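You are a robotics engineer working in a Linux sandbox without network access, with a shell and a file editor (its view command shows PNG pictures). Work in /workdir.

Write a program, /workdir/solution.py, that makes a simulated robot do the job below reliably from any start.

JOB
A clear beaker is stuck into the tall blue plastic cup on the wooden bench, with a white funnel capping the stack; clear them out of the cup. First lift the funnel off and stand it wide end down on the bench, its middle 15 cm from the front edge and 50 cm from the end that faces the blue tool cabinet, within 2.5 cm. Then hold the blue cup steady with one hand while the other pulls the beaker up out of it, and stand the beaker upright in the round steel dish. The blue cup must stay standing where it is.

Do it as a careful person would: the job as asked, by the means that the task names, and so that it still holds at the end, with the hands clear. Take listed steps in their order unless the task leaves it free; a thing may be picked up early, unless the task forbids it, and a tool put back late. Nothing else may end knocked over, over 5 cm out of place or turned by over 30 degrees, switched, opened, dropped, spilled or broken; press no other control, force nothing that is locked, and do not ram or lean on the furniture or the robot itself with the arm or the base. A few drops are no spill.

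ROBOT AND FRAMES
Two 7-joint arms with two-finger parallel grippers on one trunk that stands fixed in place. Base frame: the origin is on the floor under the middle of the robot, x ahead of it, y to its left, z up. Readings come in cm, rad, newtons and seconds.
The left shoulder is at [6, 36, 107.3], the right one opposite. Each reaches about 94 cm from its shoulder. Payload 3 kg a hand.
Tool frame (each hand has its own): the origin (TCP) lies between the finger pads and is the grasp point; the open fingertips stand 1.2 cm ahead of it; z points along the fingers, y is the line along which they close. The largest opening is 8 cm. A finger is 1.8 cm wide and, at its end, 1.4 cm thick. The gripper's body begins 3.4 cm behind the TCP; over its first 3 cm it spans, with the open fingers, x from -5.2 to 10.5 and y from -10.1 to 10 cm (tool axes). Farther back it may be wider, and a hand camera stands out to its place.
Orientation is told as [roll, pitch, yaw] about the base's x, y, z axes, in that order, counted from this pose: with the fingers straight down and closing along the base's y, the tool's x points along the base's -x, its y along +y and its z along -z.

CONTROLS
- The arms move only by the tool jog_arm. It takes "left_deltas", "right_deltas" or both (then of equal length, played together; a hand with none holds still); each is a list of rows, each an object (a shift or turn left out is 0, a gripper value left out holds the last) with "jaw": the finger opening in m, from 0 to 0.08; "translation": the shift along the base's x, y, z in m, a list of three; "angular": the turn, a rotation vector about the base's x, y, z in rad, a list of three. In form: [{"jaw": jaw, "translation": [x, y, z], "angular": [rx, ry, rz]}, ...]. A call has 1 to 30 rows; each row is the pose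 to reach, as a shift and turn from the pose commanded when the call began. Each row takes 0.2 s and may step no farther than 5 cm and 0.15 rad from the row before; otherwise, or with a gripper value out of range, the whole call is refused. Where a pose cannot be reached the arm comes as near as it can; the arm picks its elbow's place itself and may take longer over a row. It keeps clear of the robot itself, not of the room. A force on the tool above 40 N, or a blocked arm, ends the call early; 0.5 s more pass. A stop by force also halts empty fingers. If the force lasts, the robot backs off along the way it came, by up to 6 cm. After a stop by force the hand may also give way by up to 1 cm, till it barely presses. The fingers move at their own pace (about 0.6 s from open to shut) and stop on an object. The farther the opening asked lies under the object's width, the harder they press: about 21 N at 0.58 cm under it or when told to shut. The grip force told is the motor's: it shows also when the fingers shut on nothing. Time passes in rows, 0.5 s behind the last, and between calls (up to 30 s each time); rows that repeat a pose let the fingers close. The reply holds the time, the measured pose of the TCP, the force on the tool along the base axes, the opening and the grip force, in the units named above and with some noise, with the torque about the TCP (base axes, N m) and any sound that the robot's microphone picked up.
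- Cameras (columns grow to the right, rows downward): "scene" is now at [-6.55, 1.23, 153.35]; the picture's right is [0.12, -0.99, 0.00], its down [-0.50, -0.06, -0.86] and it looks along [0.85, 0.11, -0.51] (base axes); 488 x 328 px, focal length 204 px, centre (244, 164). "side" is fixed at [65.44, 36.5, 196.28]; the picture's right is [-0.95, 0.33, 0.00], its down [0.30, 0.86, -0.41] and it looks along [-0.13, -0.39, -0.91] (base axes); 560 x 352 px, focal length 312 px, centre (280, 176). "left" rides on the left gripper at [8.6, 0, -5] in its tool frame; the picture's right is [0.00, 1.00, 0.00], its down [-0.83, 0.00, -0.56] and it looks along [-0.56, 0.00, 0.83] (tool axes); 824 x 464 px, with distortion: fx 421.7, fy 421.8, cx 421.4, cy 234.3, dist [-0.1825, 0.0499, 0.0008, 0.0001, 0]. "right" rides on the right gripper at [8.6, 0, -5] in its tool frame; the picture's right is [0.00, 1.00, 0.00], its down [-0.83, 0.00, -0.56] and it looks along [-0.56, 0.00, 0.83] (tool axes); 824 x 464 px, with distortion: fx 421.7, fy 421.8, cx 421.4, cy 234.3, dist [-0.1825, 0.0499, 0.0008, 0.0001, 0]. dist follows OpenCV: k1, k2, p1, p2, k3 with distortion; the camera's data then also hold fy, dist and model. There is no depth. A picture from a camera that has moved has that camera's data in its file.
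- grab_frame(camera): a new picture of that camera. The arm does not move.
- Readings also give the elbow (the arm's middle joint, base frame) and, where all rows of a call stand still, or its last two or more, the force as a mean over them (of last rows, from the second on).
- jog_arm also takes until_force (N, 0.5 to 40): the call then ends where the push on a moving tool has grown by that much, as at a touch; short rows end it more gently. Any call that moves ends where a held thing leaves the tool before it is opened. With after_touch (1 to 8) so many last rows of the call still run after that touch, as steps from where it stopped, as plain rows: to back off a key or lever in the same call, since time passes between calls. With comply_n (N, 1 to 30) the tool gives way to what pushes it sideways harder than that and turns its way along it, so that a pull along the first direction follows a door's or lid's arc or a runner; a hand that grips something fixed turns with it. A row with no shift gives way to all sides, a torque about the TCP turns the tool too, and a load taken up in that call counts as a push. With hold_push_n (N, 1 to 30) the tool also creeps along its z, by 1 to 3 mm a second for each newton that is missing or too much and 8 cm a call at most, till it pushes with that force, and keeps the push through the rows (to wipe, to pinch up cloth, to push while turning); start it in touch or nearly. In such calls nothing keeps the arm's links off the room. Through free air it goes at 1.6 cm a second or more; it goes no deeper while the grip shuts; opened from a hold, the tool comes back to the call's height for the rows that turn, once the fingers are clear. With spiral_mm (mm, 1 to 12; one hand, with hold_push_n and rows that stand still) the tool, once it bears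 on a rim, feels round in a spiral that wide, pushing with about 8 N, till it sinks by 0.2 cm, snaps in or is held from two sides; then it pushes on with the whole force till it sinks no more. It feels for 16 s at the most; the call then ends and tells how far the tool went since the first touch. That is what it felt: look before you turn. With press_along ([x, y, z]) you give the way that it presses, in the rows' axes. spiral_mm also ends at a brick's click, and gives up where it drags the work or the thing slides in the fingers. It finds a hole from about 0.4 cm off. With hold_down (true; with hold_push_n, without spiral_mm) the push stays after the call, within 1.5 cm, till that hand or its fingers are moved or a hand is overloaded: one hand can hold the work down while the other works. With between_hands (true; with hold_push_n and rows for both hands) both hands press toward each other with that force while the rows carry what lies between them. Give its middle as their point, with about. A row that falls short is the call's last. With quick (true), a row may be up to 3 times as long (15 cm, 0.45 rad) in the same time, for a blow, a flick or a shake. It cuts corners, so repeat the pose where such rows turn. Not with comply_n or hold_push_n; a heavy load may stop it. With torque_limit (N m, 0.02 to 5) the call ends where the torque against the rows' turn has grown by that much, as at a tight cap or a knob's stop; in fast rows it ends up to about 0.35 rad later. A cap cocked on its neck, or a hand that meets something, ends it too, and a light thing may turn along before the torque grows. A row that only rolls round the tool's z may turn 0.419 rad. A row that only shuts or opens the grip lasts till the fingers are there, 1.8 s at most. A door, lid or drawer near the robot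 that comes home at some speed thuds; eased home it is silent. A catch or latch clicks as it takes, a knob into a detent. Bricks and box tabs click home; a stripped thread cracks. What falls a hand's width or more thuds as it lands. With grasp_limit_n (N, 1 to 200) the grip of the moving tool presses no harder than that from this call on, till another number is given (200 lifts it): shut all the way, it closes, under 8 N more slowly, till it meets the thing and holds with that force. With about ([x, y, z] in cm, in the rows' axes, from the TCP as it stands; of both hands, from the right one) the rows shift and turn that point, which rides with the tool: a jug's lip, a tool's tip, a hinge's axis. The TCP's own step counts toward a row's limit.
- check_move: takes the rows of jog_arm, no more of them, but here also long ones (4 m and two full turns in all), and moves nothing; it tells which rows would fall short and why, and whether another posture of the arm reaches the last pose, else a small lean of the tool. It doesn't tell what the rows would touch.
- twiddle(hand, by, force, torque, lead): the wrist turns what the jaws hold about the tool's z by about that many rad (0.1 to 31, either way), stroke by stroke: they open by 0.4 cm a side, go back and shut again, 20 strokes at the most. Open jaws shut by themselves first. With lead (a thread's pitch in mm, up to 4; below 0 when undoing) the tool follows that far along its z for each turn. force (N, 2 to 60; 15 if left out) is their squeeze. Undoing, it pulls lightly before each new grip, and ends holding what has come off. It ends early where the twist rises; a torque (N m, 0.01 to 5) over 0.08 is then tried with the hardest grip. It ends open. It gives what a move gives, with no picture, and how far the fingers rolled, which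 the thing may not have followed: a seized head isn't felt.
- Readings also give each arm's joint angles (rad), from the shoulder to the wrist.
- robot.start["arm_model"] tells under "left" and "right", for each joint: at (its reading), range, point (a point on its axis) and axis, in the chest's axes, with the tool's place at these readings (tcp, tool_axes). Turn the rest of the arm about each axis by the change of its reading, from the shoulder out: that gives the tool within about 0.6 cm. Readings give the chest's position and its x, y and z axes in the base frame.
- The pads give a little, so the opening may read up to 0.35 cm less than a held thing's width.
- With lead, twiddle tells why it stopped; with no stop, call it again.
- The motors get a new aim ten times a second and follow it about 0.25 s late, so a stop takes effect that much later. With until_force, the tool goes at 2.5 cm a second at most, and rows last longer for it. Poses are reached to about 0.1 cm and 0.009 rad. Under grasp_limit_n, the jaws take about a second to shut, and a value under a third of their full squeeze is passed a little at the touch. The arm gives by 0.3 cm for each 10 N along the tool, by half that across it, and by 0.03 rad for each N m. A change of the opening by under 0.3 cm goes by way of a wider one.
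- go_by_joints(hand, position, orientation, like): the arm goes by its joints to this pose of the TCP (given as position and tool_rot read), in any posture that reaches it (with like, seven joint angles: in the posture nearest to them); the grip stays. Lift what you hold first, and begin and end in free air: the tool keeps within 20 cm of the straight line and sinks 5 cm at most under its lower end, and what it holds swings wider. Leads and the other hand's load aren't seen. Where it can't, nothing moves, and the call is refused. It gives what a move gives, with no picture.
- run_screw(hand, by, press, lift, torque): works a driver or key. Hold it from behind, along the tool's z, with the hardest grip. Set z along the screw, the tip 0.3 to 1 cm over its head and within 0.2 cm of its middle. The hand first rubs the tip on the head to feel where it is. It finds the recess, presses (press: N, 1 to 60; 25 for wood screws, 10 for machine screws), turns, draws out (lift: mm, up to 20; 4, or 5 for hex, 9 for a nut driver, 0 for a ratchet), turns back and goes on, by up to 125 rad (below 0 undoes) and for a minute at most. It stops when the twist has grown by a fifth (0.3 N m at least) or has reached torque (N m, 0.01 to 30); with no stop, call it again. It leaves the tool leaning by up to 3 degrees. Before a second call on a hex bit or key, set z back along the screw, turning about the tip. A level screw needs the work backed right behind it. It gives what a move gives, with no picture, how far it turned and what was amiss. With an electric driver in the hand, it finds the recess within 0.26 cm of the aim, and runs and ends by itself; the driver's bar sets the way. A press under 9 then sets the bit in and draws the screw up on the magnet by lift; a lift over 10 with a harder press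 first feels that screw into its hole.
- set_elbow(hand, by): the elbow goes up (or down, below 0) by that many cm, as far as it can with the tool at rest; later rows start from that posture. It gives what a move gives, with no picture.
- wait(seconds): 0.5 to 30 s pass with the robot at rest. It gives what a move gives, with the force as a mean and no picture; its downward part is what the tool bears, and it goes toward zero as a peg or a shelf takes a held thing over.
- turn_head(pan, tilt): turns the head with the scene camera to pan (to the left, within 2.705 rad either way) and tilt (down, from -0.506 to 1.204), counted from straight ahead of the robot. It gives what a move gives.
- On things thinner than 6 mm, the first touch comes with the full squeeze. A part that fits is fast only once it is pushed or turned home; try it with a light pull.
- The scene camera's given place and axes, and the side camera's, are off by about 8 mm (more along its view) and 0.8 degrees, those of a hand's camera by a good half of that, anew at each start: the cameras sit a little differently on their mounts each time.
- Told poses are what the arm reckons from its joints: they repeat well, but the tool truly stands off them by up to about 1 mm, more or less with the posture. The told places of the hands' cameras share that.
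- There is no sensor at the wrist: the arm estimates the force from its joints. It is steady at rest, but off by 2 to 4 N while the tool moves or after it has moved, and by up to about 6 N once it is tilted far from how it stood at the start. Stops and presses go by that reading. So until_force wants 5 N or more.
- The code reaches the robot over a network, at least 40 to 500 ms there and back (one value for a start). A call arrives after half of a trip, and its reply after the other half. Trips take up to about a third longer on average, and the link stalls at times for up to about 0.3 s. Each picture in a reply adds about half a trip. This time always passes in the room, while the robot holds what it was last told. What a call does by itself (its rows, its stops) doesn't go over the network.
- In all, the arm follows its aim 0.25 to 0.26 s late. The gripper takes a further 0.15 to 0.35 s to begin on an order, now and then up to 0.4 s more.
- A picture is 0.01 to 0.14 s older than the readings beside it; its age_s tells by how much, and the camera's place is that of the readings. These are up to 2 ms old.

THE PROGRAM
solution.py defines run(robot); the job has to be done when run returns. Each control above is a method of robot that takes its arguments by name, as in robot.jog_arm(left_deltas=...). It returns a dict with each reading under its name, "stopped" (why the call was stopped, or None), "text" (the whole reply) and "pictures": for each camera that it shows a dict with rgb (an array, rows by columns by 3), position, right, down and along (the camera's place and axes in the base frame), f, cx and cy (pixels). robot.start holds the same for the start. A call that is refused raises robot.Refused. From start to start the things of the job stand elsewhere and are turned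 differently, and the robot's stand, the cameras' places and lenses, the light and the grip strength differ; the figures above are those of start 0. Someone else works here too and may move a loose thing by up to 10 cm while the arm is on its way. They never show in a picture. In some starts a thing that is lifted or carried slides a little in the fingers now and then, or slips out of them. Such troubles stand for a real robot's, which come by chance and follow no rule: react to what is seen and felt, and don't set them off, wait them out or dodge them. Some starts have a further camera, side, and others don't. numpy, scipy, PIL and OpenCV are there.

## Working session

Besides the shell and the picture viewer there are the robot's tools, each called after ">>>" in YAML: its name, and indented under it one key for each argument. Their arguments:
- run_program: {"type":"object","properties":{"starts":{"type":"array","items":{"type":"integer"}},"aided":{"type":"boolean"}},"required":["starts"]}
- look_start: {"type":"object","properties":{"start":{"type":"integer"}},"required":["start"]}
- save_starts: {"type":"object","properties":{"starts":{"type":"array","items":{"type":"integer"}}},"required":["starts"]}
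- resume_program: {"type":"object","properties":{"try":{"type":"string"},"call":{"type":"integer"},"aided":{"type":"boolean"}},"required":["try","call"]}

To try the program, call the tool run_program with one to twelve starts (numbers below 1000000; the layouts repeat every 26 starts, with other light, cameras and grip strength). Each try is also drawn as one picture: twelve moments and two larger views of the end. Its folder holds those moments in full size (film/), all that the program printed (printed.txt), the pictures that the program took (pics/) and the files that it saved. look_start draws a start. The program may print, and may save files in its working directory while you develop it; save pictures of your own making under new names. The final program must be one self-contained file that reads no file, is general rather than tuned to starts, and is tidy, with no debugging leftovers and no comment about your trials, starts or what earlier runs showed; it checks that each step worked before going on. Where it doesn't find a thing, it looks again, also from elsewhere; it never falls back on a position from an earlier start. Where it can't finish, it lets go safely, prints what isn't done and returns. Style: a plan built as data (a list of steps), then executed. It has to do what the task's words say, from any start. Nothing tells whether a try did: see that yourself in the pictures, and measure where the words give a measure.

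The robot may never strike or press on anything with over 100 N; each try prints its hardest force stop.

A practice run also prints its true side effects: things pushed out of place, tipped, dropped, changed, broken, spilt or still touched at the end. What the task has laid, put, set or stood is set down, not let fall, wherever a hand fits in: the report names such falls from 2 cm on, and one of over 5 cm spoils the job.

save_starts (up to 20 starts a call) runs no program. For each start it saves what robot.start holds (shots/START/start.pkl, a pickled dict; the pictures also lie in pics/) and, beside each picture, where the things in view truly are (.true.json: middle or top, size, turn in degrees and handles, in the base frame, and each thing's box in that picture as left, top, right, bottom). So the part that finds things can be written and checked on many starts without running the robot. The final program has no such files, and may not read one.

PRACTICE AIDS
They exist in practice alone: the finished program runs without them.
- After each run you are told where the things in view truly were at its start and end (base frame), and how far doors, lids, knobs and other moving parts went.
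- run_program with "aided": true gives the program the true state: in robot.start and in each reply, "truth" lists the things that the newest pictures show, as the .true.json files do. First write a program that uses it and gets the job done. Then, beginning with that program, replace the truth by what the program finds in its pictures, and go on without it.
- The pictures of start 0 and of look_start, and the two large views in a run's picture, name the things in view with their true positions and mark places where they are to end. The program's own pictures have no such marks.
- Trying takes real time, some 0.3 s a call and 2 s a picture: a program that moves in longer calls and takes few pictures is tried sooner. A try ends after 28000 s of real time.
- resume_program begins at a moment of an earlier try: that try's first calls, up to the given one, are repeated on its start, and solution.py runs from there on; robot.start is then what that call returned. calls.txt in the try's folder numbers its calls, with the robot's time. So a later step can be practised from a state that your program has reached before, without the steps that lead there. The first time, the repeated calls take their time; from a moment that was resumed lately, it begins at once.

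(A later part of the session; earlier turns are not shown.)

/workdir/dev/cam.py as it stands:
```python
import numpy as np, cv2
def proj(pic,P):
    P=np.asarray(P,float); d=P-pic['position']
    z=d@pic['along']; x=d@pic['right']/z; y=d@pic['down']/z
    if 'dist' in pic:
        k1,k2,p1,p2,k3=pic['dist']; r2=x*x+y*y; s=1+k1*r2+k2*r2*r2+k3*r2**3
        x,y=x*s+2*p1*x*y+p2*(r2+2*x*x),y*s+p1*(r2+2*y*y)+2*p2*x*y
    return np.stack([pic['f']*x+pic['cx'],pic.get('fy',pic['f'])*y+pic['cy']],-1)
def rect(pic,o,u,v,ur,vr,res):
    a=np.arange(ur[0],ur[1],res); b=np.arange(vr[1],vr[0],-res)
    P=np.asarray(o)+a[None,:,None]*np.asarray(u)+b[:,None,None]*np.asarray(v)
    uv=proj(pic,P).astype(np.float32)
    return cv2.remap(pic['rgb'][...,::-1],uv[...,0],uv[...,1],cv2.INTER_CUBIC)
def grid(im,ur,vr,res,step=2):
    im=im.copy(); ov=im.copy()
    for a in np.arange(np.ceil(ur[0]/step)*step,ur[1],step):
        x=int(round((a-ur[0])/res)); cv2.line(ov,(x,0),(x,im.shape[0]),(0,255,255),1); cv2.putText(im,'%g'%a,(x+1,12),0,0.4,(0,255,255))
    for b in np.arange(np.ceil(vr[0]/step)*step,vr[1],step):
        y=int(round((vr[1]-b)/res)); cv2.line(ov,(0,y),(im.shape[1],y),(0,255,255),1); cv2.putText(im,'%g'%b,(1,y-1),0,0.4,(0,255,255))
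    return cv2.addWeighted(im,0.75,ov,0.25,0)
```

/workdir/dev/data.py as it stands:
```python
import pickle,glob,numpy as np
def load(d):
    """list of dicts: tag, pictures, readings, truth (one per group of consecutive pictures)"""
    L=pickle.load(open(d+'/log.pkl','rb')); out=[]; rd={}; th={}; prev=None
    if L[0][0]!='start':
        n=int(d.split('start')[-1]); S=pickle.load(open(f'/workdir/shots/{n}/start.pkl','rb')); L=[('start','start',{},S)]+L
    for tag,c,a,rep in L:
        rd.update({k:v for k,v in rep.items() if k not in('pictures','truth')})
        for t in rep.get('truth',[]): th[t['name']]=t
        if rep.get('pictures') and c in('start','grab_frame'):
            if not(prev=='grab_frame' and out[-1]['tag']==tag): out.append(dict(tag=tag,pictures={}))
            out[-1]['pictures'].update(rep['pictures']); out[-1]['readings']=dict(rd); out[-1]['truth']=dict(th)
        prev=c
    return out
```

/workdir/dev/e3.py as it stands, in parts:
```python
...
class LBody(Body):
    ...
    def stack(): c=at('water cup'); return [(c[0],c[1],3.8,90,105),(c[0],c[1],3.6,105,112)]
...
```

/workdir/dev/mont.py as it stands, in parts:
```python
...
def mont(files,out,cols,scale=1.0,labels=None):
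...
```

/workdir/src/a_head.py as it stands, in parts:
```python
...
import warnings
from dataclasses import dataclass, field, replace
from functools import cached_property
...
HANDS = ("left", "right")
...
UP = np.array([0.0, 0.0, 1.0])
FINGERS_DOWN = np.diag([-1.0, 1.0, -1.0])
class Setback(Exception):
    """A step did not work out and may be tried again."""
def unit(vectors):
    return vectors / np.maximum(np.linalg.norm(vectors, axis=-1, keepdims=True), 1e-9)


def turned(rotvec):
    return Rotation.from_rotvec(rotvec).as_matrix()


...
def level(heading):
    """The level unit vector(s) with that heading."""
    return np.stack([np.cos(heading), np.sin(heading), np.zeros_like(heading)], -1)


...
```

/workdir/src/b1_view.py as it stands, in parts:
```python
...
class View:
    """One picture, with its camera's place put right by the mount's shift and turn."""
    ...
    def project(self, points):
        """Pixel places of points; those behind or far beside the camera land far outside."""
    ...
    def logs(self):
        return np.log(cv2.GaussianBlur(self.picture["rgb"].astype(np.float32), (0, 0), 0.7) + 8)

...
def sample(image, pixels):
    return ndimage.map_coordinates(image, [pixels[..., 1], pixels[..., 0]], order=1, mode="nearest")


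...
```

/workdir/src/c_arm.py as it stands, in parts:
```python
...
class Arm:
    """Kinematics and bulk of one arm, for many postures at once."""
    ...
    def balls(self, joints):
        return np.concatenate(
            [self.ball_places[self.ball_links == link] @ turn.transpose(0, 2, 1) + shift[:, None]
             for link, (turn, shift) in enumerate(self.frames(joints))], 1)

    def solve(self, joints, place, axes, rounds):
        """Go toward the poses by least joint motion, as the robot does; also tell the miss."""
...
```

View /workdir/dev/m1.png

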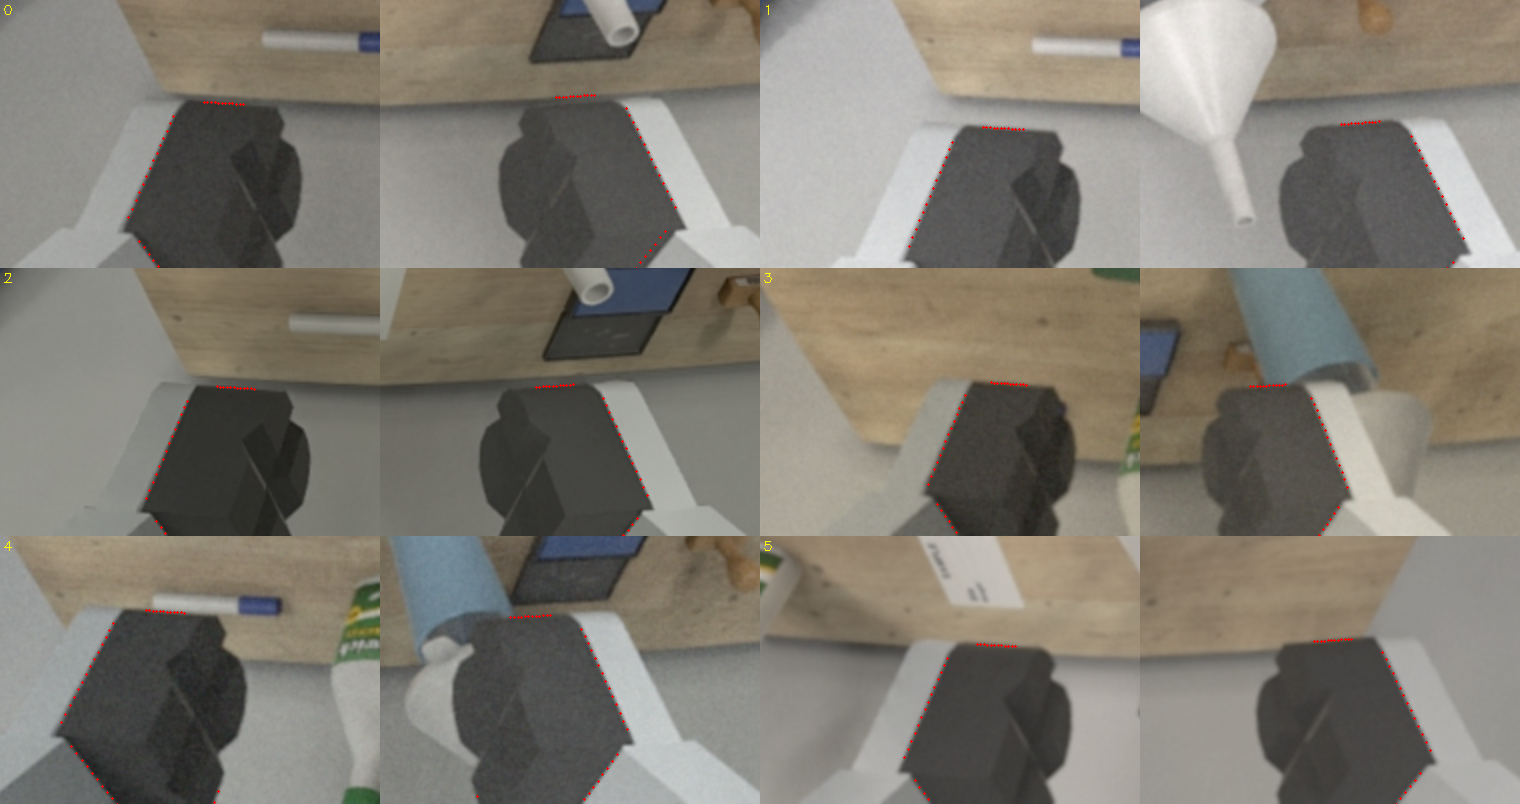

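```bash
cd /workdir; cat > dev/tones.py <<'E'
import sys,pickle,time,glob; sys.path.insert(0,'dev')
exec(open('src/a_head.py').read()+open('src/b1_view.py').read())
np.set_printoptions(precision=2,suppress=True,linewidth=170)
import json
rows=[]
for n in range(32):
    S=pickle.load(open(f'shots/{n}/start.pkl','rb')); th={}
    for f in glob.glob(f'shots/{n}/pics/*.true.json'):
        for t in json.load(open(f))['things']: th[t['name']]=t
    for c in('left','right','scene'):
        v=View(S['pictures'][c]); w=cv2.GaussianBlur(v.logs[...,0]-v.logs[...,2],(0,0),1.5); g=cv2.GaussianBlur(v.logs[...,1]-(v.logs[...,0]+v.logs[...,2])/2,(0,0),1.5)
        h=ndimage.gaussian_filter1d(np.histogram(w,np.arange(-1.5,1.5,.01))[0].astype(float),2); x=np.arange(-1.495,1.49,.01)[:len(h)]
        pk=[(round(x[i],2),int(h[i]/100)) for i in range(1,len(h)-1) if h[i]>h[i-1] and h[i]>=h[i+1] and h[i]>0.06*h.max()]
        cup=np.array(th['water cup']['centre'])+[0,0,0]; u=v.project(cup)[None]
        wood=np.median(sample(w,v.project(np.array([[x,y,90] for x in range(58,90,2) for y in range(-30,30,2)]))))
        rows.append((n,c,[(float(a),b) for a,b in pk],round(float(wood),2),sample(w,u).round(2),sample(g,u).round(2),S['pictures'][c]['rgb'].mean().round()))
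for r in rows[:60]: print(*r)
E
python dev/tones.py
```

```text
0 left [(-0.07, 197), (0.31, 232)] 0.29 [-0.43] [0.07] 73.0
0 right [(0.18, 165), (0.55, 226)] 0.53 [-0.18] [0.04] 88.0
0 scene [(0.02, 157), (0.36, 46)] 0.34 [-0.34] [0.06] 86.0
1 left [(-0.04, 192), (0.33, 223)] 0.31 [-0.38] [0.06] 88.0
1 right [(-0.02, 147), (0.36, 255)] 0.34 [-0.4] [0.06] 92.0
1 scene [(0.03, 161), (0.37, 37)] 0.35 [-0.41] [0.06] 93.0
2 left [(-0.0, 135), (0.35, 281)] 0.34 [-0.37] [0.08] 82.0
2 right [(0.03, 166), (0.39, 247)] 0.38 [-0.33] [0.07] 100.0
2 scene [(0.03, 170), (0.37, 48)] 0.36 [-0.35] [0.07] 93.0
3 left [(0.1, 210), (0.47, 232)] 0.46 [-0.24] [0.07] 89.0
3 right [(0.12, 156), (0.5, 257)] 0.49 [-0.19] [0.07] 85.0
3 scene [(0.06, 132), (0.41, 45)] 0.4 [-0.29] [0.09] 90.0
4 left [(-0.02, 198), (0.35, 235)] 0.34 [-0.38] [0.04] 89.0
4 right [(0.07, 124), (0.4, 267)] 0.37 [-0.32] [0.05] 94.0
4 scene [(0.1, 130), (0.44, 62)] 0.42 [-0.3] [0.04] 92.0
5 left [(0.03, 149), (0.4, 250)] 0.37 [-0.36] [0.07] 74.0
5 right [(0.02, 142), (0.4, 226)] 0.37 [-0.37] [0.07] 75.0
5 scene [(0.12, 136), (0.47, 46)] 0.44 [-0.29] [0.07] 93.0
6 left [(-0.01, 188), (0.35, 251)] 0.34 [-0.35] [0.07] 112.0
6 right [(-0.64, 14), (-0.05, 170), (0.32, 221)] 0.31 [-0.4] [0.08] 112.0
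6 scene [(-0.01, 139), (0.33, 64)] 0.31 [-0.39] [0.08] 122.0
7 left [(0.03, 239), (0.4, 201)] 0.38 [-0.39] [0.06] 81.0
7 right [(-0.01, 201), (0.37, 239)] 0.36 [-0.42] [0.06] 87.0
7 scene [(-0.06, 186), (0.29, 42)] 0.27 [-0.48] [0.07] 100.0
8 left [(-0.0, 138), (0.35, 275)] 0.33 [-0.35] [0.06] 92.0
8 right [(-0.13, 124), (0.24, 254)] 0.23 [-0.48] [0.05] 82.0
8 scene [(-0.04, 138), (0.3, 63)] 0.28 [-0.43] [0.06] 99.0
9 left [(0.01, 147), (0.35, 285)] 0.33 [-0.37] [0.06] 93.0
9 right [(0.01, 133), (0.38, 270)] 0.37 [-0.35] [-0.] 95.0
9 scene [(0.07, 150), (0.41, 50)] 0.39 [-0.34] [0.05] 93.0
10 left [(-0.06, 220), (0.32, 222)] 0.3 [-0.42] [0.06] 92.0
10 right [(0.02, 146), (0.39, 255)] 0.38 [-0.34] [0.05] 88.0
10 scene [(-0.06, 150), (0.28, 38)] 0.26 [-0.45] [0.07] 124.0
11 left [(-0.02, 197), (0.34, 237)] 0.32 [-0.39] [0.03] 101.0
11 right [(-0.06, 204), (0.32, 230)] 0.3 [-0.42] [0.03] 87.0
11 scene [(-0.1, 157), (0.25, 40)] 0.23 [-0.49] [0.06] 108.0
12 left [(-0.08, 202), (0.29, 241)] 0.27 [-0.42] [0.06] 89.0
12 right [(-0.0, 162), (0.38, 242)] 0.37 [-0.36] [0.07] 77.0
12 scene [(-0.01, 167), (0.34, 46)] 0.32 [-0.38] [0.07] 89.0
13 left [(0.07, 125), (0.1, 124), (0.43, 280)] 0.41 [-0.31] [0.06] 88.0
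13 right [(-0.03, 158), (0.35, 243)] 0.33 [-0.43] [0.06] 88.0
13 scene [(-0.04, 133), (0.31, 44)] 0.29 [-0.48] [0.06] 96.0
14 left [(0.06, 210), (0.42, 230)] 0.4 [-0.31] [0.05] 117.0
14 right [(0.02, 139), (0.39, 245)] 0.37 [-0.32] [0.06] 113.0
14 scene [(0.03, 163), (0.38, 42)] 0.35 [-0.33] [0.05] 125.0
15 left [(-0.14, 132), (0.22, 272)] 0.21 [-0.48] [0.05] 120.0
15 right [(-0.13, 138), (0.25, 242)] 0.23 [-0.46] [0.04] 108.0
15 scene [(-0.11, 133), (0.22, 57)] 0.19 [-0.49] [0.05] 127.0
16 left [(0.07, 154), (0.43, 239)] 0.41 [-0.3] [0.06] 77.0
16 right [(0.11, 110), (0.44, 274)] 0.41 [-0.3] [0.06] 90.0
16 scene [(0.11, 139), (0.46, 43)] 0.43 [-0.28] [0.04] 89.0
17 left [(-0.13, 224), (0.24, 233)] 0.23 [-0.49] [0.06] 99.0
17 right [(-0.02, 174), (0.35, 242)] 0.34 [-0.37] [0.03] 91.0
17 scene [(-0.06, 168), (0.28, 44)] 0.27 [-0.44] [0.05] 107.0
18 left [(0.07, 132), (0.41, 261)] 0.39 [-0.34] [0.05] 100.0
18 right [(-0.02, 153), (0.35, 250)] 0.34 [-0.4] [0.04] 82.0
18 scene [(0.08, 160), (0.43, 35)] 0.41 [-0.32] [0.07] 105.0
19 left [(-0.04, 140), (0.29, 277)] 0.27 [-0.41] [0.07] 124.0
19 right [(-0.03, 127), (0.34, 273)] 0.32 [-0.37] [0.06] 123.0
19 scene [(0.02, 147), (0.37, 40)] 0.35 [-0.35] [0.06] 117.0
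```

```bash
cd /workdir; cat > src/b1_view.py <<'E'


# ---------------------------------------------------------------- pictures

WOOD_WARMTH = 0.36  # log(red / blue) of the wood, over that of grey


@dataclass(eq=False)
class View:
    """One picture, with the camera's told place and colours put right by its mount and cast."""
    camera: str
    picture: dict
    blockers: np.ndarray  # balls (x, y, z, radius) that may hide things
    mount: np.ndarray     # shift and turn, in the camera's own axes
    cast: float = 0.0

    def __post_init__(self):
        picture = self.picture
        told = np.array([picture["right"], picture["down"], picture["along"]], float).T
        self.origin = np.array(picture["position"]) + told @ self.mount[:3]
        self.axes = told @ turned(self.mount[3:])
        self.focal = np.array([picture["f"], picture.get("fy", picture["f"])])
        self.centre = np.array([picture["cx"], picture["cy"]]) - 0.5
        self.dist = np.array(picture.get("dist", np.zeros(5)), float)
        self.size = np.array(picture["rgb"].shape[1::-1])

    def project(self, points):
        """Pixel places of points; those behind or far beside the camera land far outside."""
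        local = (points - self.origin) @ self.axes
        flat = local[..., :2] / np.maximum(local[..., 2:], 1e-3)
        squared = np.minimum((flat ** 2).sum(-1, keepdims=True), 4.0)
        k1, k2, p1, p2, k3 = self.dist
        gain = 1 + squared * (k1 + squared * (k2 + squared * k3)) + 2 * flat @ [[p2], [p1]]
        return np.clip((flat * gain + squared * [p2, p1]) * self.focal + self.centre, -9999, 9999)

    @cached_property
    def logs(self):
        return np.log(cv2.GaussianBlur(self.picture["rgb"].astype(np.float32), (0, 0), 0.7) + 8)

    @cached_property
    def light(self):
        return self.logs.mean(-1)

    @cached_property
    def warmth(self):
        """About 1 on wood, 0 on grey or white and -1 on the blue cup."""
        return cv2.GaussianBlur(self.logs[..., 0] - self.logs[..., 2] - self.cast, (0, 0), 0.7) / WOOD_WARMTH

    @cached_property
    def hidden_beyond(self):
        """For each pixel, the distance beyond which a blocker hides things."""
        depth = np.full(self.size[::-1], np.inf, np.float32)
        rays = self.blockers[:, :3] - self.origin
        distances = np.linalg.norm(rays, axis=1)
        for index in np.argsort(-distances):
            ray, distance, radius = rays[index], distances[index], self.blockers[index, 3]
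            if ray @ self.axes[:, 2] > 0.3 * distance > 0.35 * radius:
                rim = ray + circle(ray / distance, 16) * radius / np.sqrt(1 - (radius / distance) ** 2)
                cv2.fillConvexPoly(depth, np.rint(self.project(self.origin + rim)).astype(np.int32), distance)
        return depth

    def frames(self, pixels):
        return ((pixels > 2) & (pixels < self.size - 3)).all(-1)

    def shows(self, points):
        pixels = self.project(points)
        near = np.linalg.norm(points - self.origin, axis=-1) < pick(self.hidden_beyond, pixels)
        return self.frames(pixels) & near

    def trace(self, outline):
        """Pixel places and outward pixel normals of an outline's rows (point, tangent, outward)."""
        points, tangents, outwards = np.moveaxis(outline, -2, 0)
        pixels = self.project(points)
        normals = unit(self.project(points + 0.02 * tangents) - pixels)[..., ::-1] * [1, -1]
        side = ((self.project(points + 0.02 * outwards) - pixels) * normals).sum(-1, keepdims=True)
        return pixels, normals * np.sign(side)


def circle(axis, count):
    """Unit vectors all round an axis."""
    first = unit(np.cross(axis, np.eye(3)[np.argmin(np.abs(axis))]))
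    angles = np.arange(count)[:, None] * 2 * np.pi / count
    return first * np.cos(angles) + np.cross(axis, first) * np.sin(angles)


def pick(image, pixels):
    """The image's values at the nearest pixels."""
    column, row = np.moveaxis(np.clip(pixels + 0.5, 0, np.array(image.shape[1::-1]) - 1).astype(int), -1, 0)
    return image[row, column]


def straight_edge(start, end, outward, count):
    """The outline rows of a straight edge."""
    points = np.linspace(start, end, count)
    return np.stack(np.broadcast_arrays(points, unit(points[-1] - points[0]), outward), 1)


def across(image, pixels, normals, steps):
    """The image's values at steps along the normals of the pixels."""
    places = pixels[:, None] + steps[:, None] * normals[:, None]
    return ndimage.map_coordinates(image, [places[..., 1], places[..., 0]], order=1, mode="nearest")


@dataclass
class Edges:
    """Edges found in a picture for the rows of an outline; the weights run from 0 to 1."""
    pixels: np.ndarray
    normals: np.ndarray
    weights: np.ndarray

    @classmethod
    def near(cls, pixels, normals, reach, strength):
        """Take the peak of strength(values at steps along the normals) within reach of each pixel."""
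        steps = np.arange(-reach - 2, reach + 2.1, 0.5)
        strengths = strength(lambda image: across(image, pixels, normals, steps))
        best = 4 + strengths[:, 4:-4].argmax(1)
        before, peak, after = (strengths[np.arange(len(best)), best + step] for step in (-1, 0, 1))
        shift = np.clip((before - after) / np.minimum(before + after - 2 * peak, -1e-6) / 4, -0.25, 0.25)
        weights = np.clip(peak, 0, 1) * (peak >= np.maximum(before, after))
        return cls(pixels + (steps[best] + shift)[:, None] * normals, normals, weights)

    def misfit(self, pixels):
        return ((pixels - self.pixels) * self.normals).sum(1) * self.weights


def rise(values):
    """How much the values of Edges.near grow outward over two pixels."""
    return np.roll(values, -2, 1) - np.roll(values, 2, 1)


def best_fit(misfit, start, guess, spread):
    """The values that make a misfit small, leaving outliers aside and keeping near a guess."""
    values = np.array(start, float)
    for scale in (4.0, 2.0, 1.0, 0.7):
        errors = misfit(values)
        slopes = np.array([misfit(values + step) - errors for step in np.diag(1e-3 * spread)]) * 1e3
        weighted = slopes / (1 + (errors / scale) ** 2)
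        values = values - spread * np.linalg.solve(weighted @ slopes.T + np.eye(len(values)),
                                                   weighted @ errors + (values - guess) / spread)
    return values
E
cat > src/b2_bench.py <<'E'


# ---------------------------------------------------------------- the bench and the cameras' mounts

BENCH_HEIGHT, BOARD_THICKNESS = 90.0, 4.0
# Edges of a dark finger pad in the tool frame, y counted from its face: start, end, outward, points.
PAD_EDGES = [
    ((0.70, 0.34, 1.18), (0.70, 0.80, 1.18), (0.6, 0, 0.8), 12),
    ((0.90, 0.94, -0.32), (0.90, 0.94, 0.85), (0, 1, 0), 14),
    ((0.75, 0.83, -0.47), (-0.60, 0.83, -0.47), (0, 1, 0), 12),
    ((-0.90, 0.22, -0.43), (-0.90, 0.72, -0.43), (-0.6, 0, -0.8), 6)]
MOUNT_SPREAD = np.array([0.27, 0.27, 0.55, 0.005, 0.005, 0.005])
CAMERAS = (*HANDS, "scene")


@dataclass
class Bench:
    """The bench's board. Its edges are measured along its own axes: inward, and to the left."""
    yaw: float
    front: float
    back: float
    right: float
    left: float
    top: float = BENCH_HEIGHT
    thickness: float = BOARD_THICKNESS

    @cached_property
    def axes(self):
        return turned(self.yaw * UP)

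    def place(self, inward, leftward):
        return np.stack(np.broadcast_arrays(inward, leftward, self.top), -1) @ self.axes.T

    def grid(self, step, margin):
        inward = np.arange(self.front + margin, self.back - margin, step)
        return self.place(inward[:, None], np.arange(self.right + margin, self.left - margin, step))

    def distance(self, points):
        """Distance of points from the bench and from the wall behind it."""
        inward = points @ self.axes[:, 0]
        out, over = self.front - inward, points[..., 2] - self.top
        board = np.hypot(np.maximum(out, 0), np.maximum(over, 0)) + np.minimum(np.maximum(out, over), 0)
        return np.minimum(board, self.back - inward)

    def outline(self):
        """Where the wood ends, seen from above and in front."""
        inward, leftward = self.axes.T[:2]
        front, back = (self.place(edge, [self.right + 3, self.left - 3]) for edge in (self.front, self.back))
        right, left = (self.place([self.front + 2, self.back - 2], edge) for edge in (self.right, self.left))
        return np.concatenate([
            straight_edge(*front - self.thickness * UP, -inward, 90), straight_edge(*back, inward, 60),
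            straight_edge(*right, -leftward, 40), straight_edge(*left, leftward, 40)])


def colour_cast(view):
    """The warmth that grey has in a picture which shows much grey and much wood."""
    counts, bounds = np.histogram(view.warmth * WOOD_WARMTH + view.cast, np.arange(-0.5, 1.0, 0.01))
    counts, gap = ndimage.gaussian_filter1d(counts.astype(float), 3), round(100 * WOOD_WARMTH)
    return bounds[np.argmax(counts[:-gap] * counts[gap:])] + 0.005


def rough_bench(views):
    """The largest patch at bench height that is wood in every picture that shows it."""
    grid = np.stack(np.broadcast_arrays(np.arange(20, 160)[:, None], np.arange(-130, 130), BENCH_HEIGHT), -1)
    shown = np.array([view.shows(grid) for view in views])
    wood = np.array([pick(view.warmth, view.project(grid)) > 0.5 for view in views])
    patches, count = ndimage.label(ndimage.binary_opening((wood | ~shown).all(0) & (shown.sum(0) > 1),
                                                          iterations=2))
    areas = np.bincount(patches.ravel(), minlength=2)[1:]
    if areas.max() < 2500:
        raise Setback("the bench was not found")
    points = grid[patches == 1 + areas.argmax()]
    yaw = np.radians((cv2.minAreaRect(points[:, :2].astype(np.float32))[2] + 45) % 90 - 45)
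    (front, right, _), (back, left, _) = np.percentile(points @ turned(yaw * UP), [0.2, 99.8], axis=0)
    return Bench(yaw, front + 1, back, right, left)


def pad_outlines(place, axes, width):
    """The outlines of the two finger pads of a hand."""
    rows = np.concatenate([straight_edge(*edge) for edge in PAD_EDGES])
    rows[:, 0, 1] += width / 2
    rows = np.stack([rows, rows * [1, -1, 1]]) @ axes.T
    rows[:, :, 0] += place
    return rows


def rough_mount(views, pads):
    """The mount that puts a hand's pads where the pictures of its camera show them."""
    shifts = np.stack(np.meshgrid(np.arange(-60, 61), np.arange(-70, 71)), -1).reshape(-1, 1, 2)
    found = []
    for finger in range(2):
        score = 0
        for view, outlines in zip(views, pads):
            pixels, normals = view.trace(outlines[finger])
            outer, inner = (pick(view.light, pixels + shifts + step * normals) for step in (2, -2))
            score = score + (np.clip(outer - inner, -0.3, 0.7) * view.frames(pixels + shifts)).sum(1)
        found.append((pixels + shifts[score.argmax()], normals, np.ones(len(pixels))))
    edges = Edges(*map(np.concatenate, zip(*found)))
    points = np.concatenate(pads[-1])[:, 0]
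    return best_fit(lambda mount: edges.misfit(replace(views[-1], mount=mount).project(points)),
                    views[-1].mount, np.zeros(6), MOUNT_SPREAD)


def calibrate(views, pads):
    """Fit the bench and the cameras' mounts to the edges of the board and of the finger pads.

    pads holds for each view the outlines of its own hand's pads, if it has a hand.
    """
    mounts = {"scene": np.zeros(6)}
    for hand in HANDS:
        mounts[hand] = rough_mount(*zip(*((view, pad) for view, pad in zip(views, pads) if view.camera == hand)))
    views = [replace(view, mount=mounts[view.camera]) for view in views]
    pads = [np.reshape(pad, (-1, 3, 3)) for pad in pads]
    bench = astuple(rough_bench(views))
    values = np.concatenate([bench] + [mounts[camera] for camera in CAMERAS])
    guess = np.concatenate([bench, np.zeros(18)])
    spread = np.concatenate([[0.05, 3, 3, 3, 3, 1, 0.2], MOUNT_SPREAD, MOUNT_SPREAD, 1.8 * MOUNT_SPREAD])

    def unpack(values):
        return Bench(*values[:7]), dict(zip(CAMERAS, values[7:].reshape(3, 6)))

    def placed(values):
        bench, mounts = unpack(values)
        return bench.outline(), [replace(view, mount=mounts[view.camera]) for view in views]

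    def misfit(values):
        board, cameras = placed(values)
        return np.concatenate([edges.misfit(camera.project(rows[:, 0]))
                               for camera, pad, pair in zip(cameras, pads, found)
                               for edges, rows in zip(pair, (board, pad))])

    for reach in (12, 6, 3, 2):
        board, cameras = placed(values)
        found = []
        for view, camera, pad in zip(views, cameras, pads):
            wood = Edges.near(*camera.trace(board), reach, lambda at: -rise(at(view.warmth)) / 0.5)
            wood.weights *= view.shows(board[:, 0])
            fingers = Edges.near(*camera.trace(pad), min(reach, 4), lambda at: rise(at(view.light)) / 0.3)
            fingers.weights *= view.frames(fingers.pixels)
            found.append((wood, fingers))
        values = best_fit(misfit, values, guess, spread)
    calibrate.debug = (found, placed(values), pads)
    return unpack(values)
E
sed -i 's/^from dataclasses import dataclass, field, replace/from dataclasses import astuple, dataclass, field, replace/' src/a_head.py
cat > dev/common.py <<'E'
import sys,pickle,time,glob,os; sys.path.insert(0,'/workdir/dev')
exec(''.join(open(f).read() for f in sorted(glob.glob('/workdir/src/[a-d]*.py'))))
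from data import load; from mont import mont
np.set_printoptions(precision=2,suppress=True,linewidth=190)
def pose_of(rd,h): return np.array(rd[h+'_position']),Rotation.from_euler('xyz',rd[h+'_tool_rot']).as_matrix()@FINGERS_DOWN
FB=[(0,0.7,0.3,1.45),(0,1.0,-0.8,1.5),(0,1.6,-2.2,1.6),(0,2.2,-3.4,1.6)]
def blockers(rd,arms,cam):
    B=[]
    for h in HANDS:
        if h==cam:
            p,R=pose_of(rd,h); w=rd[h+'_gripper_width']/2
            B+=[(*p+R@[x,s*(y+w),z],r) for x,y,z,r in FB for s in(1,-1)]
        else: B+=list(np.c_[arms[h].balls(np.array([rd[h+'_joint angles']]))[0],arms[h].radii+.5])
    return np.array(B)
def setup(d,force=False):
    D=load(d); arms={h:Arm(h,D[0]['readings']) for h in HANDS}
    mk=lambda g,c,m,k:View(c,g['pictures'][c],blockers(g['readings'],arms,c),m,k)
    f=d+'/cal.pkl'
    if force or not os.path.exists(f):
        casts={c:colour_cast(mk(D[1],c,np.zeros(6),0)) for c in CAMERAS}
        items=[(D[0],'left'),(D[0],'right'),(D[1],'left'),(D[1],'right'),(D[1],'scene')]
        views=[mk(g,c,np.zeros(6),casts[c]) for g,c in items]
        pads=[pad_outlines(*pose_of(g['readings'],c),g['readings'][c+'_gripper_width']) if c in HANDS else [] for g,c in items]
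        bench,mounts=calibrate(views,pads); pickle.dump((astuple(bench),mounts,casts),open(f,'wb'))
    b,mounts,casts=pickle.load(open(f,'rb'))
    for g in D: g['views']={c:mk(g,c,mounts[c],casts[c]) for c in g['pictures'] if c in CAMERAS}
    return D,Bench(*b),mounts,arms
RUNS=sorted(glob.glob('/workdir/runs/007_start*'))+sorted(glob.glob('/workdir/runs/00[56]_start*'))
def draw(v,pts_list,scale=1,crop=None,gamma=.8):
    im=cv2.resize((255*(v.picture['rgb'][...,::-1]/255.)**gamma).astype('uint8'),None,fx=scale,fy=scale,interpolation=cv2.INTER_CUBIC)
    for pts,col in pts_list:
        for u in pts: cv2.circle(im,tuple(np.rint((u+.5)*scale-.5).astype(int).tolist()),1,col,-1)
    if crop is not None:
        c,w,h=crop; x,y=np.clip(np.rint(c*scale).astype(int)-[w//2,h//2],0,np.maximum([im.shape[1]-w,im.shape[0]-h],0)); im=im[y:y+h,x:x+w]
    return im
E
cat > dev/t10.py <<'E'
exec(open('/workdir/dev/common.py').read())
Ms=[];res=[]
for d in RUNS:
    t=time.time(); D,b,m,arms=setup(d,True); c=D[-1]['truth']['side bench top']['top']
    found,(board,cams),pads=calibrate.debug
    mid=b.place((b.front+b.back)/2,(b.left+b.right)/2)
    print(d[-12:],'yaw %.2f'%np.degrees(b.yaw),'mid',mid-c,'size',np.array([b.back-b.front,b.left-b.right,b.thickness]),'rot',np.degrees(m['left'][3:]),np.degrees(m['right'][3:]),np.degrees(m['scene'][3:]),m['scene'][:3],'%.1fs'%(time.time()-t))
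    Ms+=[m['left'],m['right']]
    res.append([[np.median((e.misfit(cam.project(board[:,0]))/np.maximum(e.weights,1e-3))[s][e.weights[s]>.6]) if (e.weights[s]>.6).sum()>3 else np.nan for s in(slice(0,90),slice(90,150),slice(150,190),slice(190,230))] for (e,_),cam in zip(found,cams)])
print(np.mean(Ms,0),np.std(Ms,0),np.degrees(np.mean(Ms,0)[3:]),np.degrees(np.std(Ms,0)[3:])); print(np.nanmean(res,0),np.nanstd(res,0))
E
python dev/t10.py 2>&1 | grep -v Warn
```

```text
/007_start11 yaw 0.02 mid [-0.01 -0.07  0.24] size [ 64.8  149.46   4.08] rot [-0.18  0.08 -0.08] [-0.21 -0.4   0.  ] [0.06 0.11 0.14] [-0.14  0.07  0.6 ] 1.2s
/007_start12 yaw -0.10 mid [ 0.16 -0.06  0.27] size [ 65.03 149.38   3.61] rot [-0.33 -0.44  0.02] [-0.29 -0.06 -0.22] [-0.51 -0.35 -0.5 ] [-0.22  0.64  2.04] 1.1s
/007_start13 yaw 0.06 mid [-0.07 34.27  0.17] size [64.83 80.71  3.71] rot [-0.31 -0.34 -0.09] [ 0.18  0.01 -0.2 ] [-0.26  0.66  0.14] [-0.13  0.09  0.74] 1.1s
/007_start14 yaw 0.01 mid [ 0.   -0.06  0.2 ] size [ 64.89 149.42   3.96] rot [-0.5   0.19  0.03] [-0.24 -0.03 -0.06] [ 0.19 -0.96 -0.13] [-0.46  0.24 -1.78] 1.1s
/007_start15 yaw -0.02 mid [-0.01  0.02  0.22] size [ 64.81 149.32   3.95] rot [0.18 0.29 0.63] [-0.16  0.19  0.5 ] [ 0.34 -0.18 -0.25] [-0.3   0.66  0.76] 1.1s
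/007_start16 yaw 0.08 mid [ 0.21 -0.09  0.12] size [ 65.15 149.8    3.87] rot [-0.21  0.37 -0.48] [-0.13 -0.19  0.  ] [-0.14 -0.74  0.2 ] [-0.45  1.03  0.05] 1.2s
/007_start17 yaw -0.02 mid [-0.08 -0.11  0.17] size [ 64.72 149.34   3.83] rot [-0.36 -0.53  0.52] [-0.48  0.01 -0.41] [ 1.22 -0.21  0.4 ] [-0.23 -0.02  0.04] 1.4s
/007_start18 yaw 0.02 mid [ 0.03 -0.15  0.17] size [ 64.98 149.48   3.94] rot [-0.66  0.41  0.07] [-0.01  0.2  -0.01] [ 0.61 -0.05  0.6 ] [-0.46  0.45 -0.38] 1.3s
/007_start19 yaw -0.13 mid [ 0.16 -0.22  0.09] size [ 65.13 149.8    3.85] rot [-0.62  0.02 -0.47] [-0.73  0.31 -0.34] [-0.53 -0.05 -0.51] [-0.23  0.53  0.41] 1.4s
/007_start20 yaw 0.05 mid [-0.15  0.07  0.26] size [ 64.87 149.27   3.55] rot [-0.14  0.57  0.43] [ 0.    0.31 -0.46] [0.58 0.51 0.06] [-0.05 -0.04  1.61] 1.4s
/007_start22 yaw 0.01 mid [-0.14 -0.02  0.38] size [ 64.71 149.02   3.64] rot [-0.19  0.17  0.16] [-0.09 -0.28 -0.07] [0.44 0.08 0.65] [-0.24 -0.38 -1.57] 1.3s
/007_start24 yaw 0.09 mid [0.01 0.06 0.03] size [ 64.91 149.66   3.92] rot [-0.21  0.01 -0.17] [-0.31 -0.1   0.  ] [ 0.84 -0.11  0.73] [-0.35 -0.07  0.4 ] 1.3s
/005_start21 yaw 0.89 mid [-3.29  1.26  0.58] size [ 60.8  148.38   4.14] rot [-0.38  0.69 -0.95] [-0.19  0.22 -0.53] [ 0.33 -0.2  -0.1 ] [-0.05 -1.05 -0.91] 1.3s
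/005_start23 yaw -0.03 mid [ 0.2  -0.04  0.01] size [ 65.22 149.89   3.94] rot [-0.05  0.36 -0.04] [-0.1  -0.3   0.09] [-0.05 -0.13  0.61] [-0.41 -0.12  1.09] 1.4s
s/005_start6 yaw -0.09 mid [ 0.37 -0.02  0.11] size [ 65.24 149.93   3.99] rot [ 0.17  0.36 -0.36] [-0.3  -0.96  0.01] [-0.29  0.16 -0.  ] [-0.4   0.53  0.35] 1.4s
s/005_start7 yaw 0.05 mid [  0.15 -15.69   0.47] size [ 64.99 118.18   3.95] rot [-0.05 -0.45  0.36] [-0.24  0.37 -0.2 ] [ 0.48  0.11 -0.29] [-0.04  0.44 -0.63] 1.4s
s/006_start1 yaw -0.05 mid [ 0.02 -0.1   0.24] size [ 64.91 149.53   4.03] rot [-0.54  0.4   0.05] [-0.75  0.16 -0.24] [-0.33  0.13 -0.34] [-0.13 -0.    0.03] 1.3s
/006_start10 yaw 0.12 mid [-6.16  1.46  0.38] size [ 60.   147.26   4.12] rot [ 0.05  0.5  -0.5 ] [-0.31 -0.26 -0.62] [-0.33 -0.44 -0.02] [-0.04 -0.2  -2.09] 1.3s
s/006_start2 yaw -0.00 mid [-0.   -0.05  0.16] size [ 64.95 149.59   3.98] rot [-0.17 -0.14 -0.11] [ 0.27 -0.19 -0.07] [ 0.38  0.33 -0.17] [-0.14  0.28  0.12] 1.4s
s/006_start3 yaw -0.07 mid [ 0.12 -0.05  0.47] size [ 65.02 149.31   4.02] rot [-0.09  0.05  0.03] [-0.13 -0.29 -0.11] [-0.09 -0.48  0.8 ] [-0.59  0.29  0.17] 1.4s
s/006_start4 yaw 0.02 mid [ 0.03 -0.05  0.41] size [ 65.07 149.33   3.64] rot [-0.02 -0.31  0.18] [-0.33  0.12 -0.15] [-0.14  0.04  0.18] [-0.23  0.22 -0.54] 1.4s
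s/006_start5 yaw 0.04 mid [ 0.43 -0.01  0.03] size [ 65.41 150.04   3.87] rot [-0.11  0.29  0.6 ] [0.04 0.33 0.39] [ 0.92 -0.08  0.26] [-0.35  0.71  0.01] 1.3s
s/006_start8 yaw 0.04 mid [ 0.17 -0.01  0.03] size [ 65.17 149.91   3.84] rot [0.03 0.53 0.34] [-0.61 -0.1   0.45] [-0.35 -0.16 -0.41] [-0.17  1.    1.85] 1.2s
s/006_start9 yaw -0.03 mid [-0.   -0.13  0.25] size [ 64.97 149.57   3.99] rot [-0.99 -0.6   0.27] [-0.19  0.21  0.38] [ 0.79 -0.1  -0.14] [-0.37  0.41  0.37] 1.3s
[ 0.02 -0.02 -0.03 -0.    0.   -0.  ] [0.28 0.36 0.55 0.   0.01 0.01] [-0.23  0.04 -0.03] [0.26 0.34 0.34]
[[-0.16  0.12  0.79  0.14]
 [ 0.06 -0.05  0.02  0.31]
 [ 0.06 -0.02 -0.53 -0.11]
 [-0.03 -0.03  0.31 -0.03]
 [ 0.04 -0.07  0.05 -0.04]] [[0.2  0.15 0.55 0.13]
 [0.28 0.2  0.19 0.2 ]
 [0.09 0.13 0.31 0.08]
 [0.16 0.29 0.28 0.16]
 [0.03 0.16 0.13 0.15]]
```

```bash
cd /workdir; python - <<'E'
s=open('src/b1_view.py').read()
a=s.index('    @cached_property\n    def logs'); b=s.index('    @cached_property\n    def hidden_beyond')
s=s[:a]+'''    @cached_property
    def colours(self):
        balance = np.exp([-self.cast / 2, 0, self.cast / 2]).astype(np.float32)
        return (cv2.GaussianBlur(self.picture["rgb"].astype(np.float32), (0, 0), 0.7) + 8) * balance

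    @cached_property
    def light(self):
        return self.colours.mean(-1)

    @cached_property
    def tint(self):
        return cv2.GaussianBlur(self.colours[..., 0] - self.colours[..., 2], (0, 0), 0.7) / WOOD_WARMTH

    @cached_property
    def warmth(self):
        """About 1 on wood, 0 on grey or white and -1 on the blue cup."""
        return self.tint / cv2.GaussianBlur(self.light, (0, 0), 0.7)

'''+s[b:]
s=s.replace("WOOD_WARMTH = 0.36  # log(red / blue) of the wood, over that of grey","WOOD_WARMTH = 0.36  # the wood's red less its blue, as a share of its brightness")
a=s.index('def across'); b=s.index('def best_fit')
s=s[:a]+'''def growing_darker(light, tint):
    return -rise(light) / 0.2


def growing_lighter(light, tint):
    return rise(light) / 0.2


def growing_warmer(light, tint):
    return rise(tint) / 0.3


def growing_cooler(light, tint):
    return -rise(tint) / 0.3


def rise(values):
    """How much the values that Edges.near samples grow outward over two pixels."""
    return np.roll(values, -2, 1) - np.roll(values, 2, 1)


@dataclass
class Edges:
    """Edges found in a picture for the rows of an outline; the weights run from 0 to 1."""
    pixels: np.ndarray
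    normals: np.ndarray
    weights: np.ndarray

    @classmethod
    def near(cls, view, pixels, normals, reach, kind):
        """Find where kind(light, tint) peaks along the normals, within reach of the pixels."""
        steps = np.arange(-reach - 2, reach + 2.1, 0.5)
        places = (pixels[:, None] + steps[:, None] * normals[:, None]).transpose(2, 0, 1)[::-1]
        light, tint = (ndimage.map_coordinates(image, places, order=1, mode="nearest")
                       for image in (view.light, view.tint))
        brightness = light.mean(1, keepdims=True)
        strengths = kind(light / brightness, tint / brightness)
        best = 4 + strengths[:, 4:-4].argmax(1)
        before, peak, after = (strengths[np.arange(len(best)), best + step] for step in (-1, 0, 1))
        shift = np.clip((before - after) / np.minimum(before + after - 2 * peak, -1e-6) / 4, -0.25, 0.25)
        found = pixels + (steps[best] + shift)[:, None] * normals
        return cls(found, normals, np.clip(peak, 0, 1) * (peak >= np.maximum(before, after)) * view.frames(found))

    def misfit(self, pixels):
        return ((pixels - self.pixels) * self.normals).sum(1) * self.weights


'''+s[b:]
open('src/b1_view.py','w').write(s)
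s=open('src/b2_bench.py').read()
a=s.index('def rough_bench'); b=s.index('def pad_outlines')
s=s[:a]+'''def best_span(places, scores):
    """The range of places whose scores add up to the most, and that sum."""
    low = places.min()
    sums = np.append(0, np.cumsum(np.bincount((places - low).astype(int), scores)))
    end = np.argmax(sums - np.minimum.accumulate(sums))
    start = np.argmin(sums[:end + 1])
    return low + start, low + end, sums[end] - sums[start]


def rough_bench(views):
    """The rectangle at bench height that best covers what all pictures show as wood."""
    grid = np.stack(np.broadcast_arrays(np.arange(20, 160)[:, None], np.arange(-130, 130), BENCH_HEIGHT), -1)
    points = grid.reshape(-1, 3)
    scores = sum(view.shows(points) * np.where(pick(view.warmth, view.project(points)) > 0.5, 1, -3)
                 for view in views)
    candidates = []
    for yaw in np.radians(np.arange(-20, 21)):
        inward, leftward, _ = (points @ turned(yaw * UP)).T
        front, back, right, left = 60, 100, -200, 200
        for _ in range(2):
            right, left, _ = best_span(leftward, scores * (inward > front) * (inward < back))
            front, back, total = best_span(inward, scores * (leftward > right) * (leftward < left))
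        candidates.append((total, yaw, front + 1, back, right, left))
    bench = Bench(*max(candidates)[1:])
    if bench.back - bench.front < 30 or bench.left - bench.right < 80:
        raise Setback("the bench was not found")
    return bench


'''+s[b:]
s=s.replace("np.clip(outer - inner, -0.3, 0.7)","np.clip(np.log(outer / inner), -0.3, 0.7)")
s=s.replace("Edges.near(*camera.trace(board), reach, lambda at: -rise(at(view.warmth)) / 0.5)","Edges.near(view, *camera.trace(board), reach, growing_cooler)")
s=s.replace("""Edges.near(*camera.trace(pad), min(reach, 4), lambda at: rise(at(view.light)) / 0.3)
            fingers.weights *= view.frames(fingers.pixels)
""","""Edges.near(view, *camera.trace(pad), min(reach, 4), growing_lighter)
""")
open('src/b2_bench.py','w').write(s)
s=open('dev/t10.py').read()
s=s.replace("Ms=[];res=[]","Ms=[];res=[];pr=[]").replace("    Ms+=","    pr+=[np.where(e.weights>.9,e.misfit(cam.project(p[:,0])),np.nan) for (_,e),cam,p in zip(found,cams,pads) if len(p)]\n    Ms+=")
s+="print(np.nanmedian(pr,0)); print(np.sort(np.nanstd(pr,1))[-8:])\n"
s=s.replace("'rot',np.degrees(m['left'][3:]),np.degrees(m['right'][3:]),np.degrees(m['scene'][3:]),m['scene'][:3],","")
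open('dev/t10.py','w').write(s)
E
python dev/t10.py 2>&1 | grep -v Warn
```

```text
/007_start11 yaw 0.00 mid [-0.06 -0.07  0.04] size [ 64.59 149.53   3.85] 1.5s
/007_start12 yaw -0.06 mid [ 0.07 -0.    0.05] size [ 64.82 149.47   3.52] 1.3s
/007_start13 yaw 0.08 mid [-0.07  0.05 -0.02] size [ 64.71 149.55   3.6 ] 1.4s
/007_start14 yaw -0.00 mid [-0.1  -0.03 -0.02] size [ 64.64 149.47   3.65] 1.4s
/007_start15 yaw -0.03 mid [-0.1   0.03  0.07] size [ 64.62 149.35   3.71] 1.4s
/007_start16 yaw 0.05 mid [ 0.03 -0.07 -0.11] size [ 64.9  149.8    3.44] 1.3s
/007_start17 yaw -0.03 mid [-0.07 -0.08 -0.06] size [ 64.51 149.51   3.85] 1.3s
/007_start18 yaw 0.00 mid [-0.09 -0.08 -0.01] size [ 64.72 149.46   3.58] 1.3s
/007_start19 yaw -0.09 mid [ 0.01 -0.14 -0.03] size [ 64.84 149.58   3.55] 1.4s
/007_start20 yaw 0.01 mid [-0.26 -0.    0.09] size [ 64.72 149.32   3.25] 1.4s
/007_start22 yaw 0.01 mid [-0.14 -0.02  0.06] size [ 64.59 149.33   3.59] 1.4s
/007_start24 yaw 0.02 mid [-0.07 -0.01 -0.1 ] size [ 64.71 149.61   3.62] 1.4s
/005_start21 yaw -0.06 mid [-4.6   0.01 -0.03] size [ 55.36 149.53   3.88] 1.3s
/005_start23 yaw -0.06 mid [-0.01 -0.04 -0.18] size [ 64.84 149.82   3.6 ] 1.4s
s/005_start6 yaw -0.07 mid [ 0.29  0.01 -0.16] size [ 64.92 150.02   3.97] 1.4s
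s/005_start7 yaw 0.04 mid [ 0.07 -0.   -0.08] size [ 64.76 149.76   3.85] 1.3s
s/006_start1 yaw -0.01 mid [-0.05 -0.07  0.07] size [ 64.63 149.47   3.92] 1.3s
/006_start10 yaw -0.07 mid [-0.43 -0.08  0.12] size [ 63.79 149.36   3.89] 1.4s
s/006_start2 yaw 0.01 mid [-0.1  -0.02  0.06] size [ 64.67 149.45   3.79] 1.3s
s/006_start3 yaw -0.04 mid [-0.05 -0.03  0.11] size [ 64.52 149.36   3.99] 1.4s
s/006_start4 yaw 0.01 mid [-0.11 -0.15  0.18] size [ 64.79 149.41   3.4 ] 1.4s
s/006_start5 yaw 0.04 mid [ 0.25  0.02 -0.18] size [ 65.07 150.06   3.66] 1.3s
s/006_start8 yaw 0.01 mid [ 0.03 -0.03 -0.12] size [ 64.89 149.82   3.62] 1.4s
s/006_start9 yaw -0.05 mid [-0.13 -0.1   0.08] size [ 64.64 149.46   3.88] 1.4s
[ 0.03  0.01 -0.02 -0.   -0.   -0.  ] [0.27 0.35 0.55 0.   0.01 0.01] [-0.09 -0.02 -0.02] [0.26 0.32 0.32]
[[-0.14  0.02  0.21  0.08]
 [-0.09  0.02  0.06  0.13]
 [ 0.07  0.03 -0.15 -0.07]
 [ 0.02 -0.04 -0.01 -0.02]
 [ 0.02  0.04  0.    0.01]] [[0.22 0.1  0.37 0.11]
 [0.33 0.18 0.14 0.12]
 [0.08 0.11 0.22 0.07]
 [0.09 0.13 0.11 0.15]
 [0.02 0.31 0.03 0.02]]
[-0.26 -0.28 -0.29 -0.33 -0.31 -0.37 -0.4  -0.44 -0.44 -0.47 -0.56 -0.61  0.13  0.11  0.18  0.21  0.22  0.21  0.2   0.22  0.22  0.26  0.21  0.19  0.28  0.24 -0.26 -0.27 -0.22 -0.26 -0.21
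 -0.27 -0.29 -0.25 -0.19 -0.19 -0.19 -0.25 -0.46 -0.52 -0.78 -0.8  -0.75 -1.02 -0.4  -0.42 -0.46 -0.47 -0.5  -0.53 -0.53 -0.55 -0.56 -0.6  -0.59 -0.62 -0.03  0.01  0.06  0.06  0.12  0.17
  0.16  0.13  0.23  0.23  0.24  0.26  0.29  0.31 -0.21 -0.23 -0.21 -0.26 -0.14 -0.11 -0.16 -0.17 -0.25 -0.19 -0.11 -0.14 -0.43 -0.46 -0.59 -0.63 -0.69 -0.91]
[1.07 1.11 1.11 1.16 1.29 1.46 1.65 1.78]
```

```bash
cd /workdir; python - <<'E'
s=open('src/b2_bench.py').read()
s=s.replace("((0.70, 0.34, 1.18), (0.70, 0.80, 1.18)","((0.70, 0.34, 1.19), (0.70, 0.80, 1.19)").replace("((-0.90, 0.22, -0.43), (-0.90, 0.72, -0.43)","((-0.91, 0.22, -0.44), (-0.91, 0.72, -0.44)")
open('src/b2_bench.py','w').write(s)
E
cat > dev/t11.py <<'E'
exec(open('/workdir/dev/common.py').read())
from cam import grid
def axis_of(th,name):
    t=th[name]; c=np.array(t['centre'],float); y=np.radians(t['yaw'])
    off={'funnel':-1.0,'lab beaker':0.2,'water cup':0,'steel dish':0}[name]
    return np.r_[c[:2]+off*level(y)[:2],t['foot_top_z'][0]]
def side(v,base,ur,vr,res):
    s=unit(np.cross(UP,v.origin-base)); a=np.arange(ur[0],ur[1],res); b=np.arange(vr[1],vr[0],-res)
    uv=v.project(base+a[None,:,None]*s+b[:,None,None]*UP).astype(np.float32)
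    im=cv2.remap(v.picture['rgb'][...,::-1],uv[...,0],uv[...,1],cv2.INTER_CUBIC); im=(255*(im/255.)**.7).astype('uint8')
    return grid(im,ur,vr,res,1)
if __name__=='__main__':
    cands={n:[] for n in('funnel','steel dish','water cup','lab beaker')}
    for d in RUNS:
        D,b,m,arms=setup(d)
        for g in D[1:]:
            for c,v in g['views'].items():
                for n in cands:
                    if n not in g['truth']: continue
                    base=axis_of(g['truth'],n); H=g['truth'][n]['size'][2]; mid=base+H/2*UP
                    if v.shows(np.array([base,base+H*UP,mid+6*v.axes[:,0],mid-6*v.axes[:,0]])).all() or (n=='water cup' and g['tag']=='cup pre'):
                        r=mid-v.origin; dist=np.linalg.norm(r); cands[n].append((abs(r[2])/dist+dist/120,d,g['tag'],c,dist))
    ims=[]
    for n,L in cands.items():
        for sc,d,tag,c,dist in sorted(L)[:2]:
            D,*_=setup(d); g=[g for g in D if g['tag']==tag][0]; print(n,d,tag,c,dist)
            ims.append(side(g['views'][c],axis_of(g['truth'],n),(-8,8),(-1.5,16.5),.04))
    mont(ims,'/workdir/dev/m1.png',4,1)
E
python dev/t11.py
```

```text
funnel /workdir/runs/007_start14 beaker back left 56.39846276729152
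funnel /workdir/runs/007_start14 dish look left 50.53374804351962
steel dish /workdir/runs/006_start3 beaker back right 17.07575068286212
steel dish /workdir/runs/006_start5 beaker back right 17.939946326366776
water cup /workdir/runs/006_start5 beaker back right 26.53030967083483
water cup /workdir/runs/005_start6 cup pre left 15.809238938855136
lab beaker /workdir/runs/007_start11 pull left 9.808484149234609
lab beaker /workdir/runs/007_start11 dish first left 9.753759912989224
```

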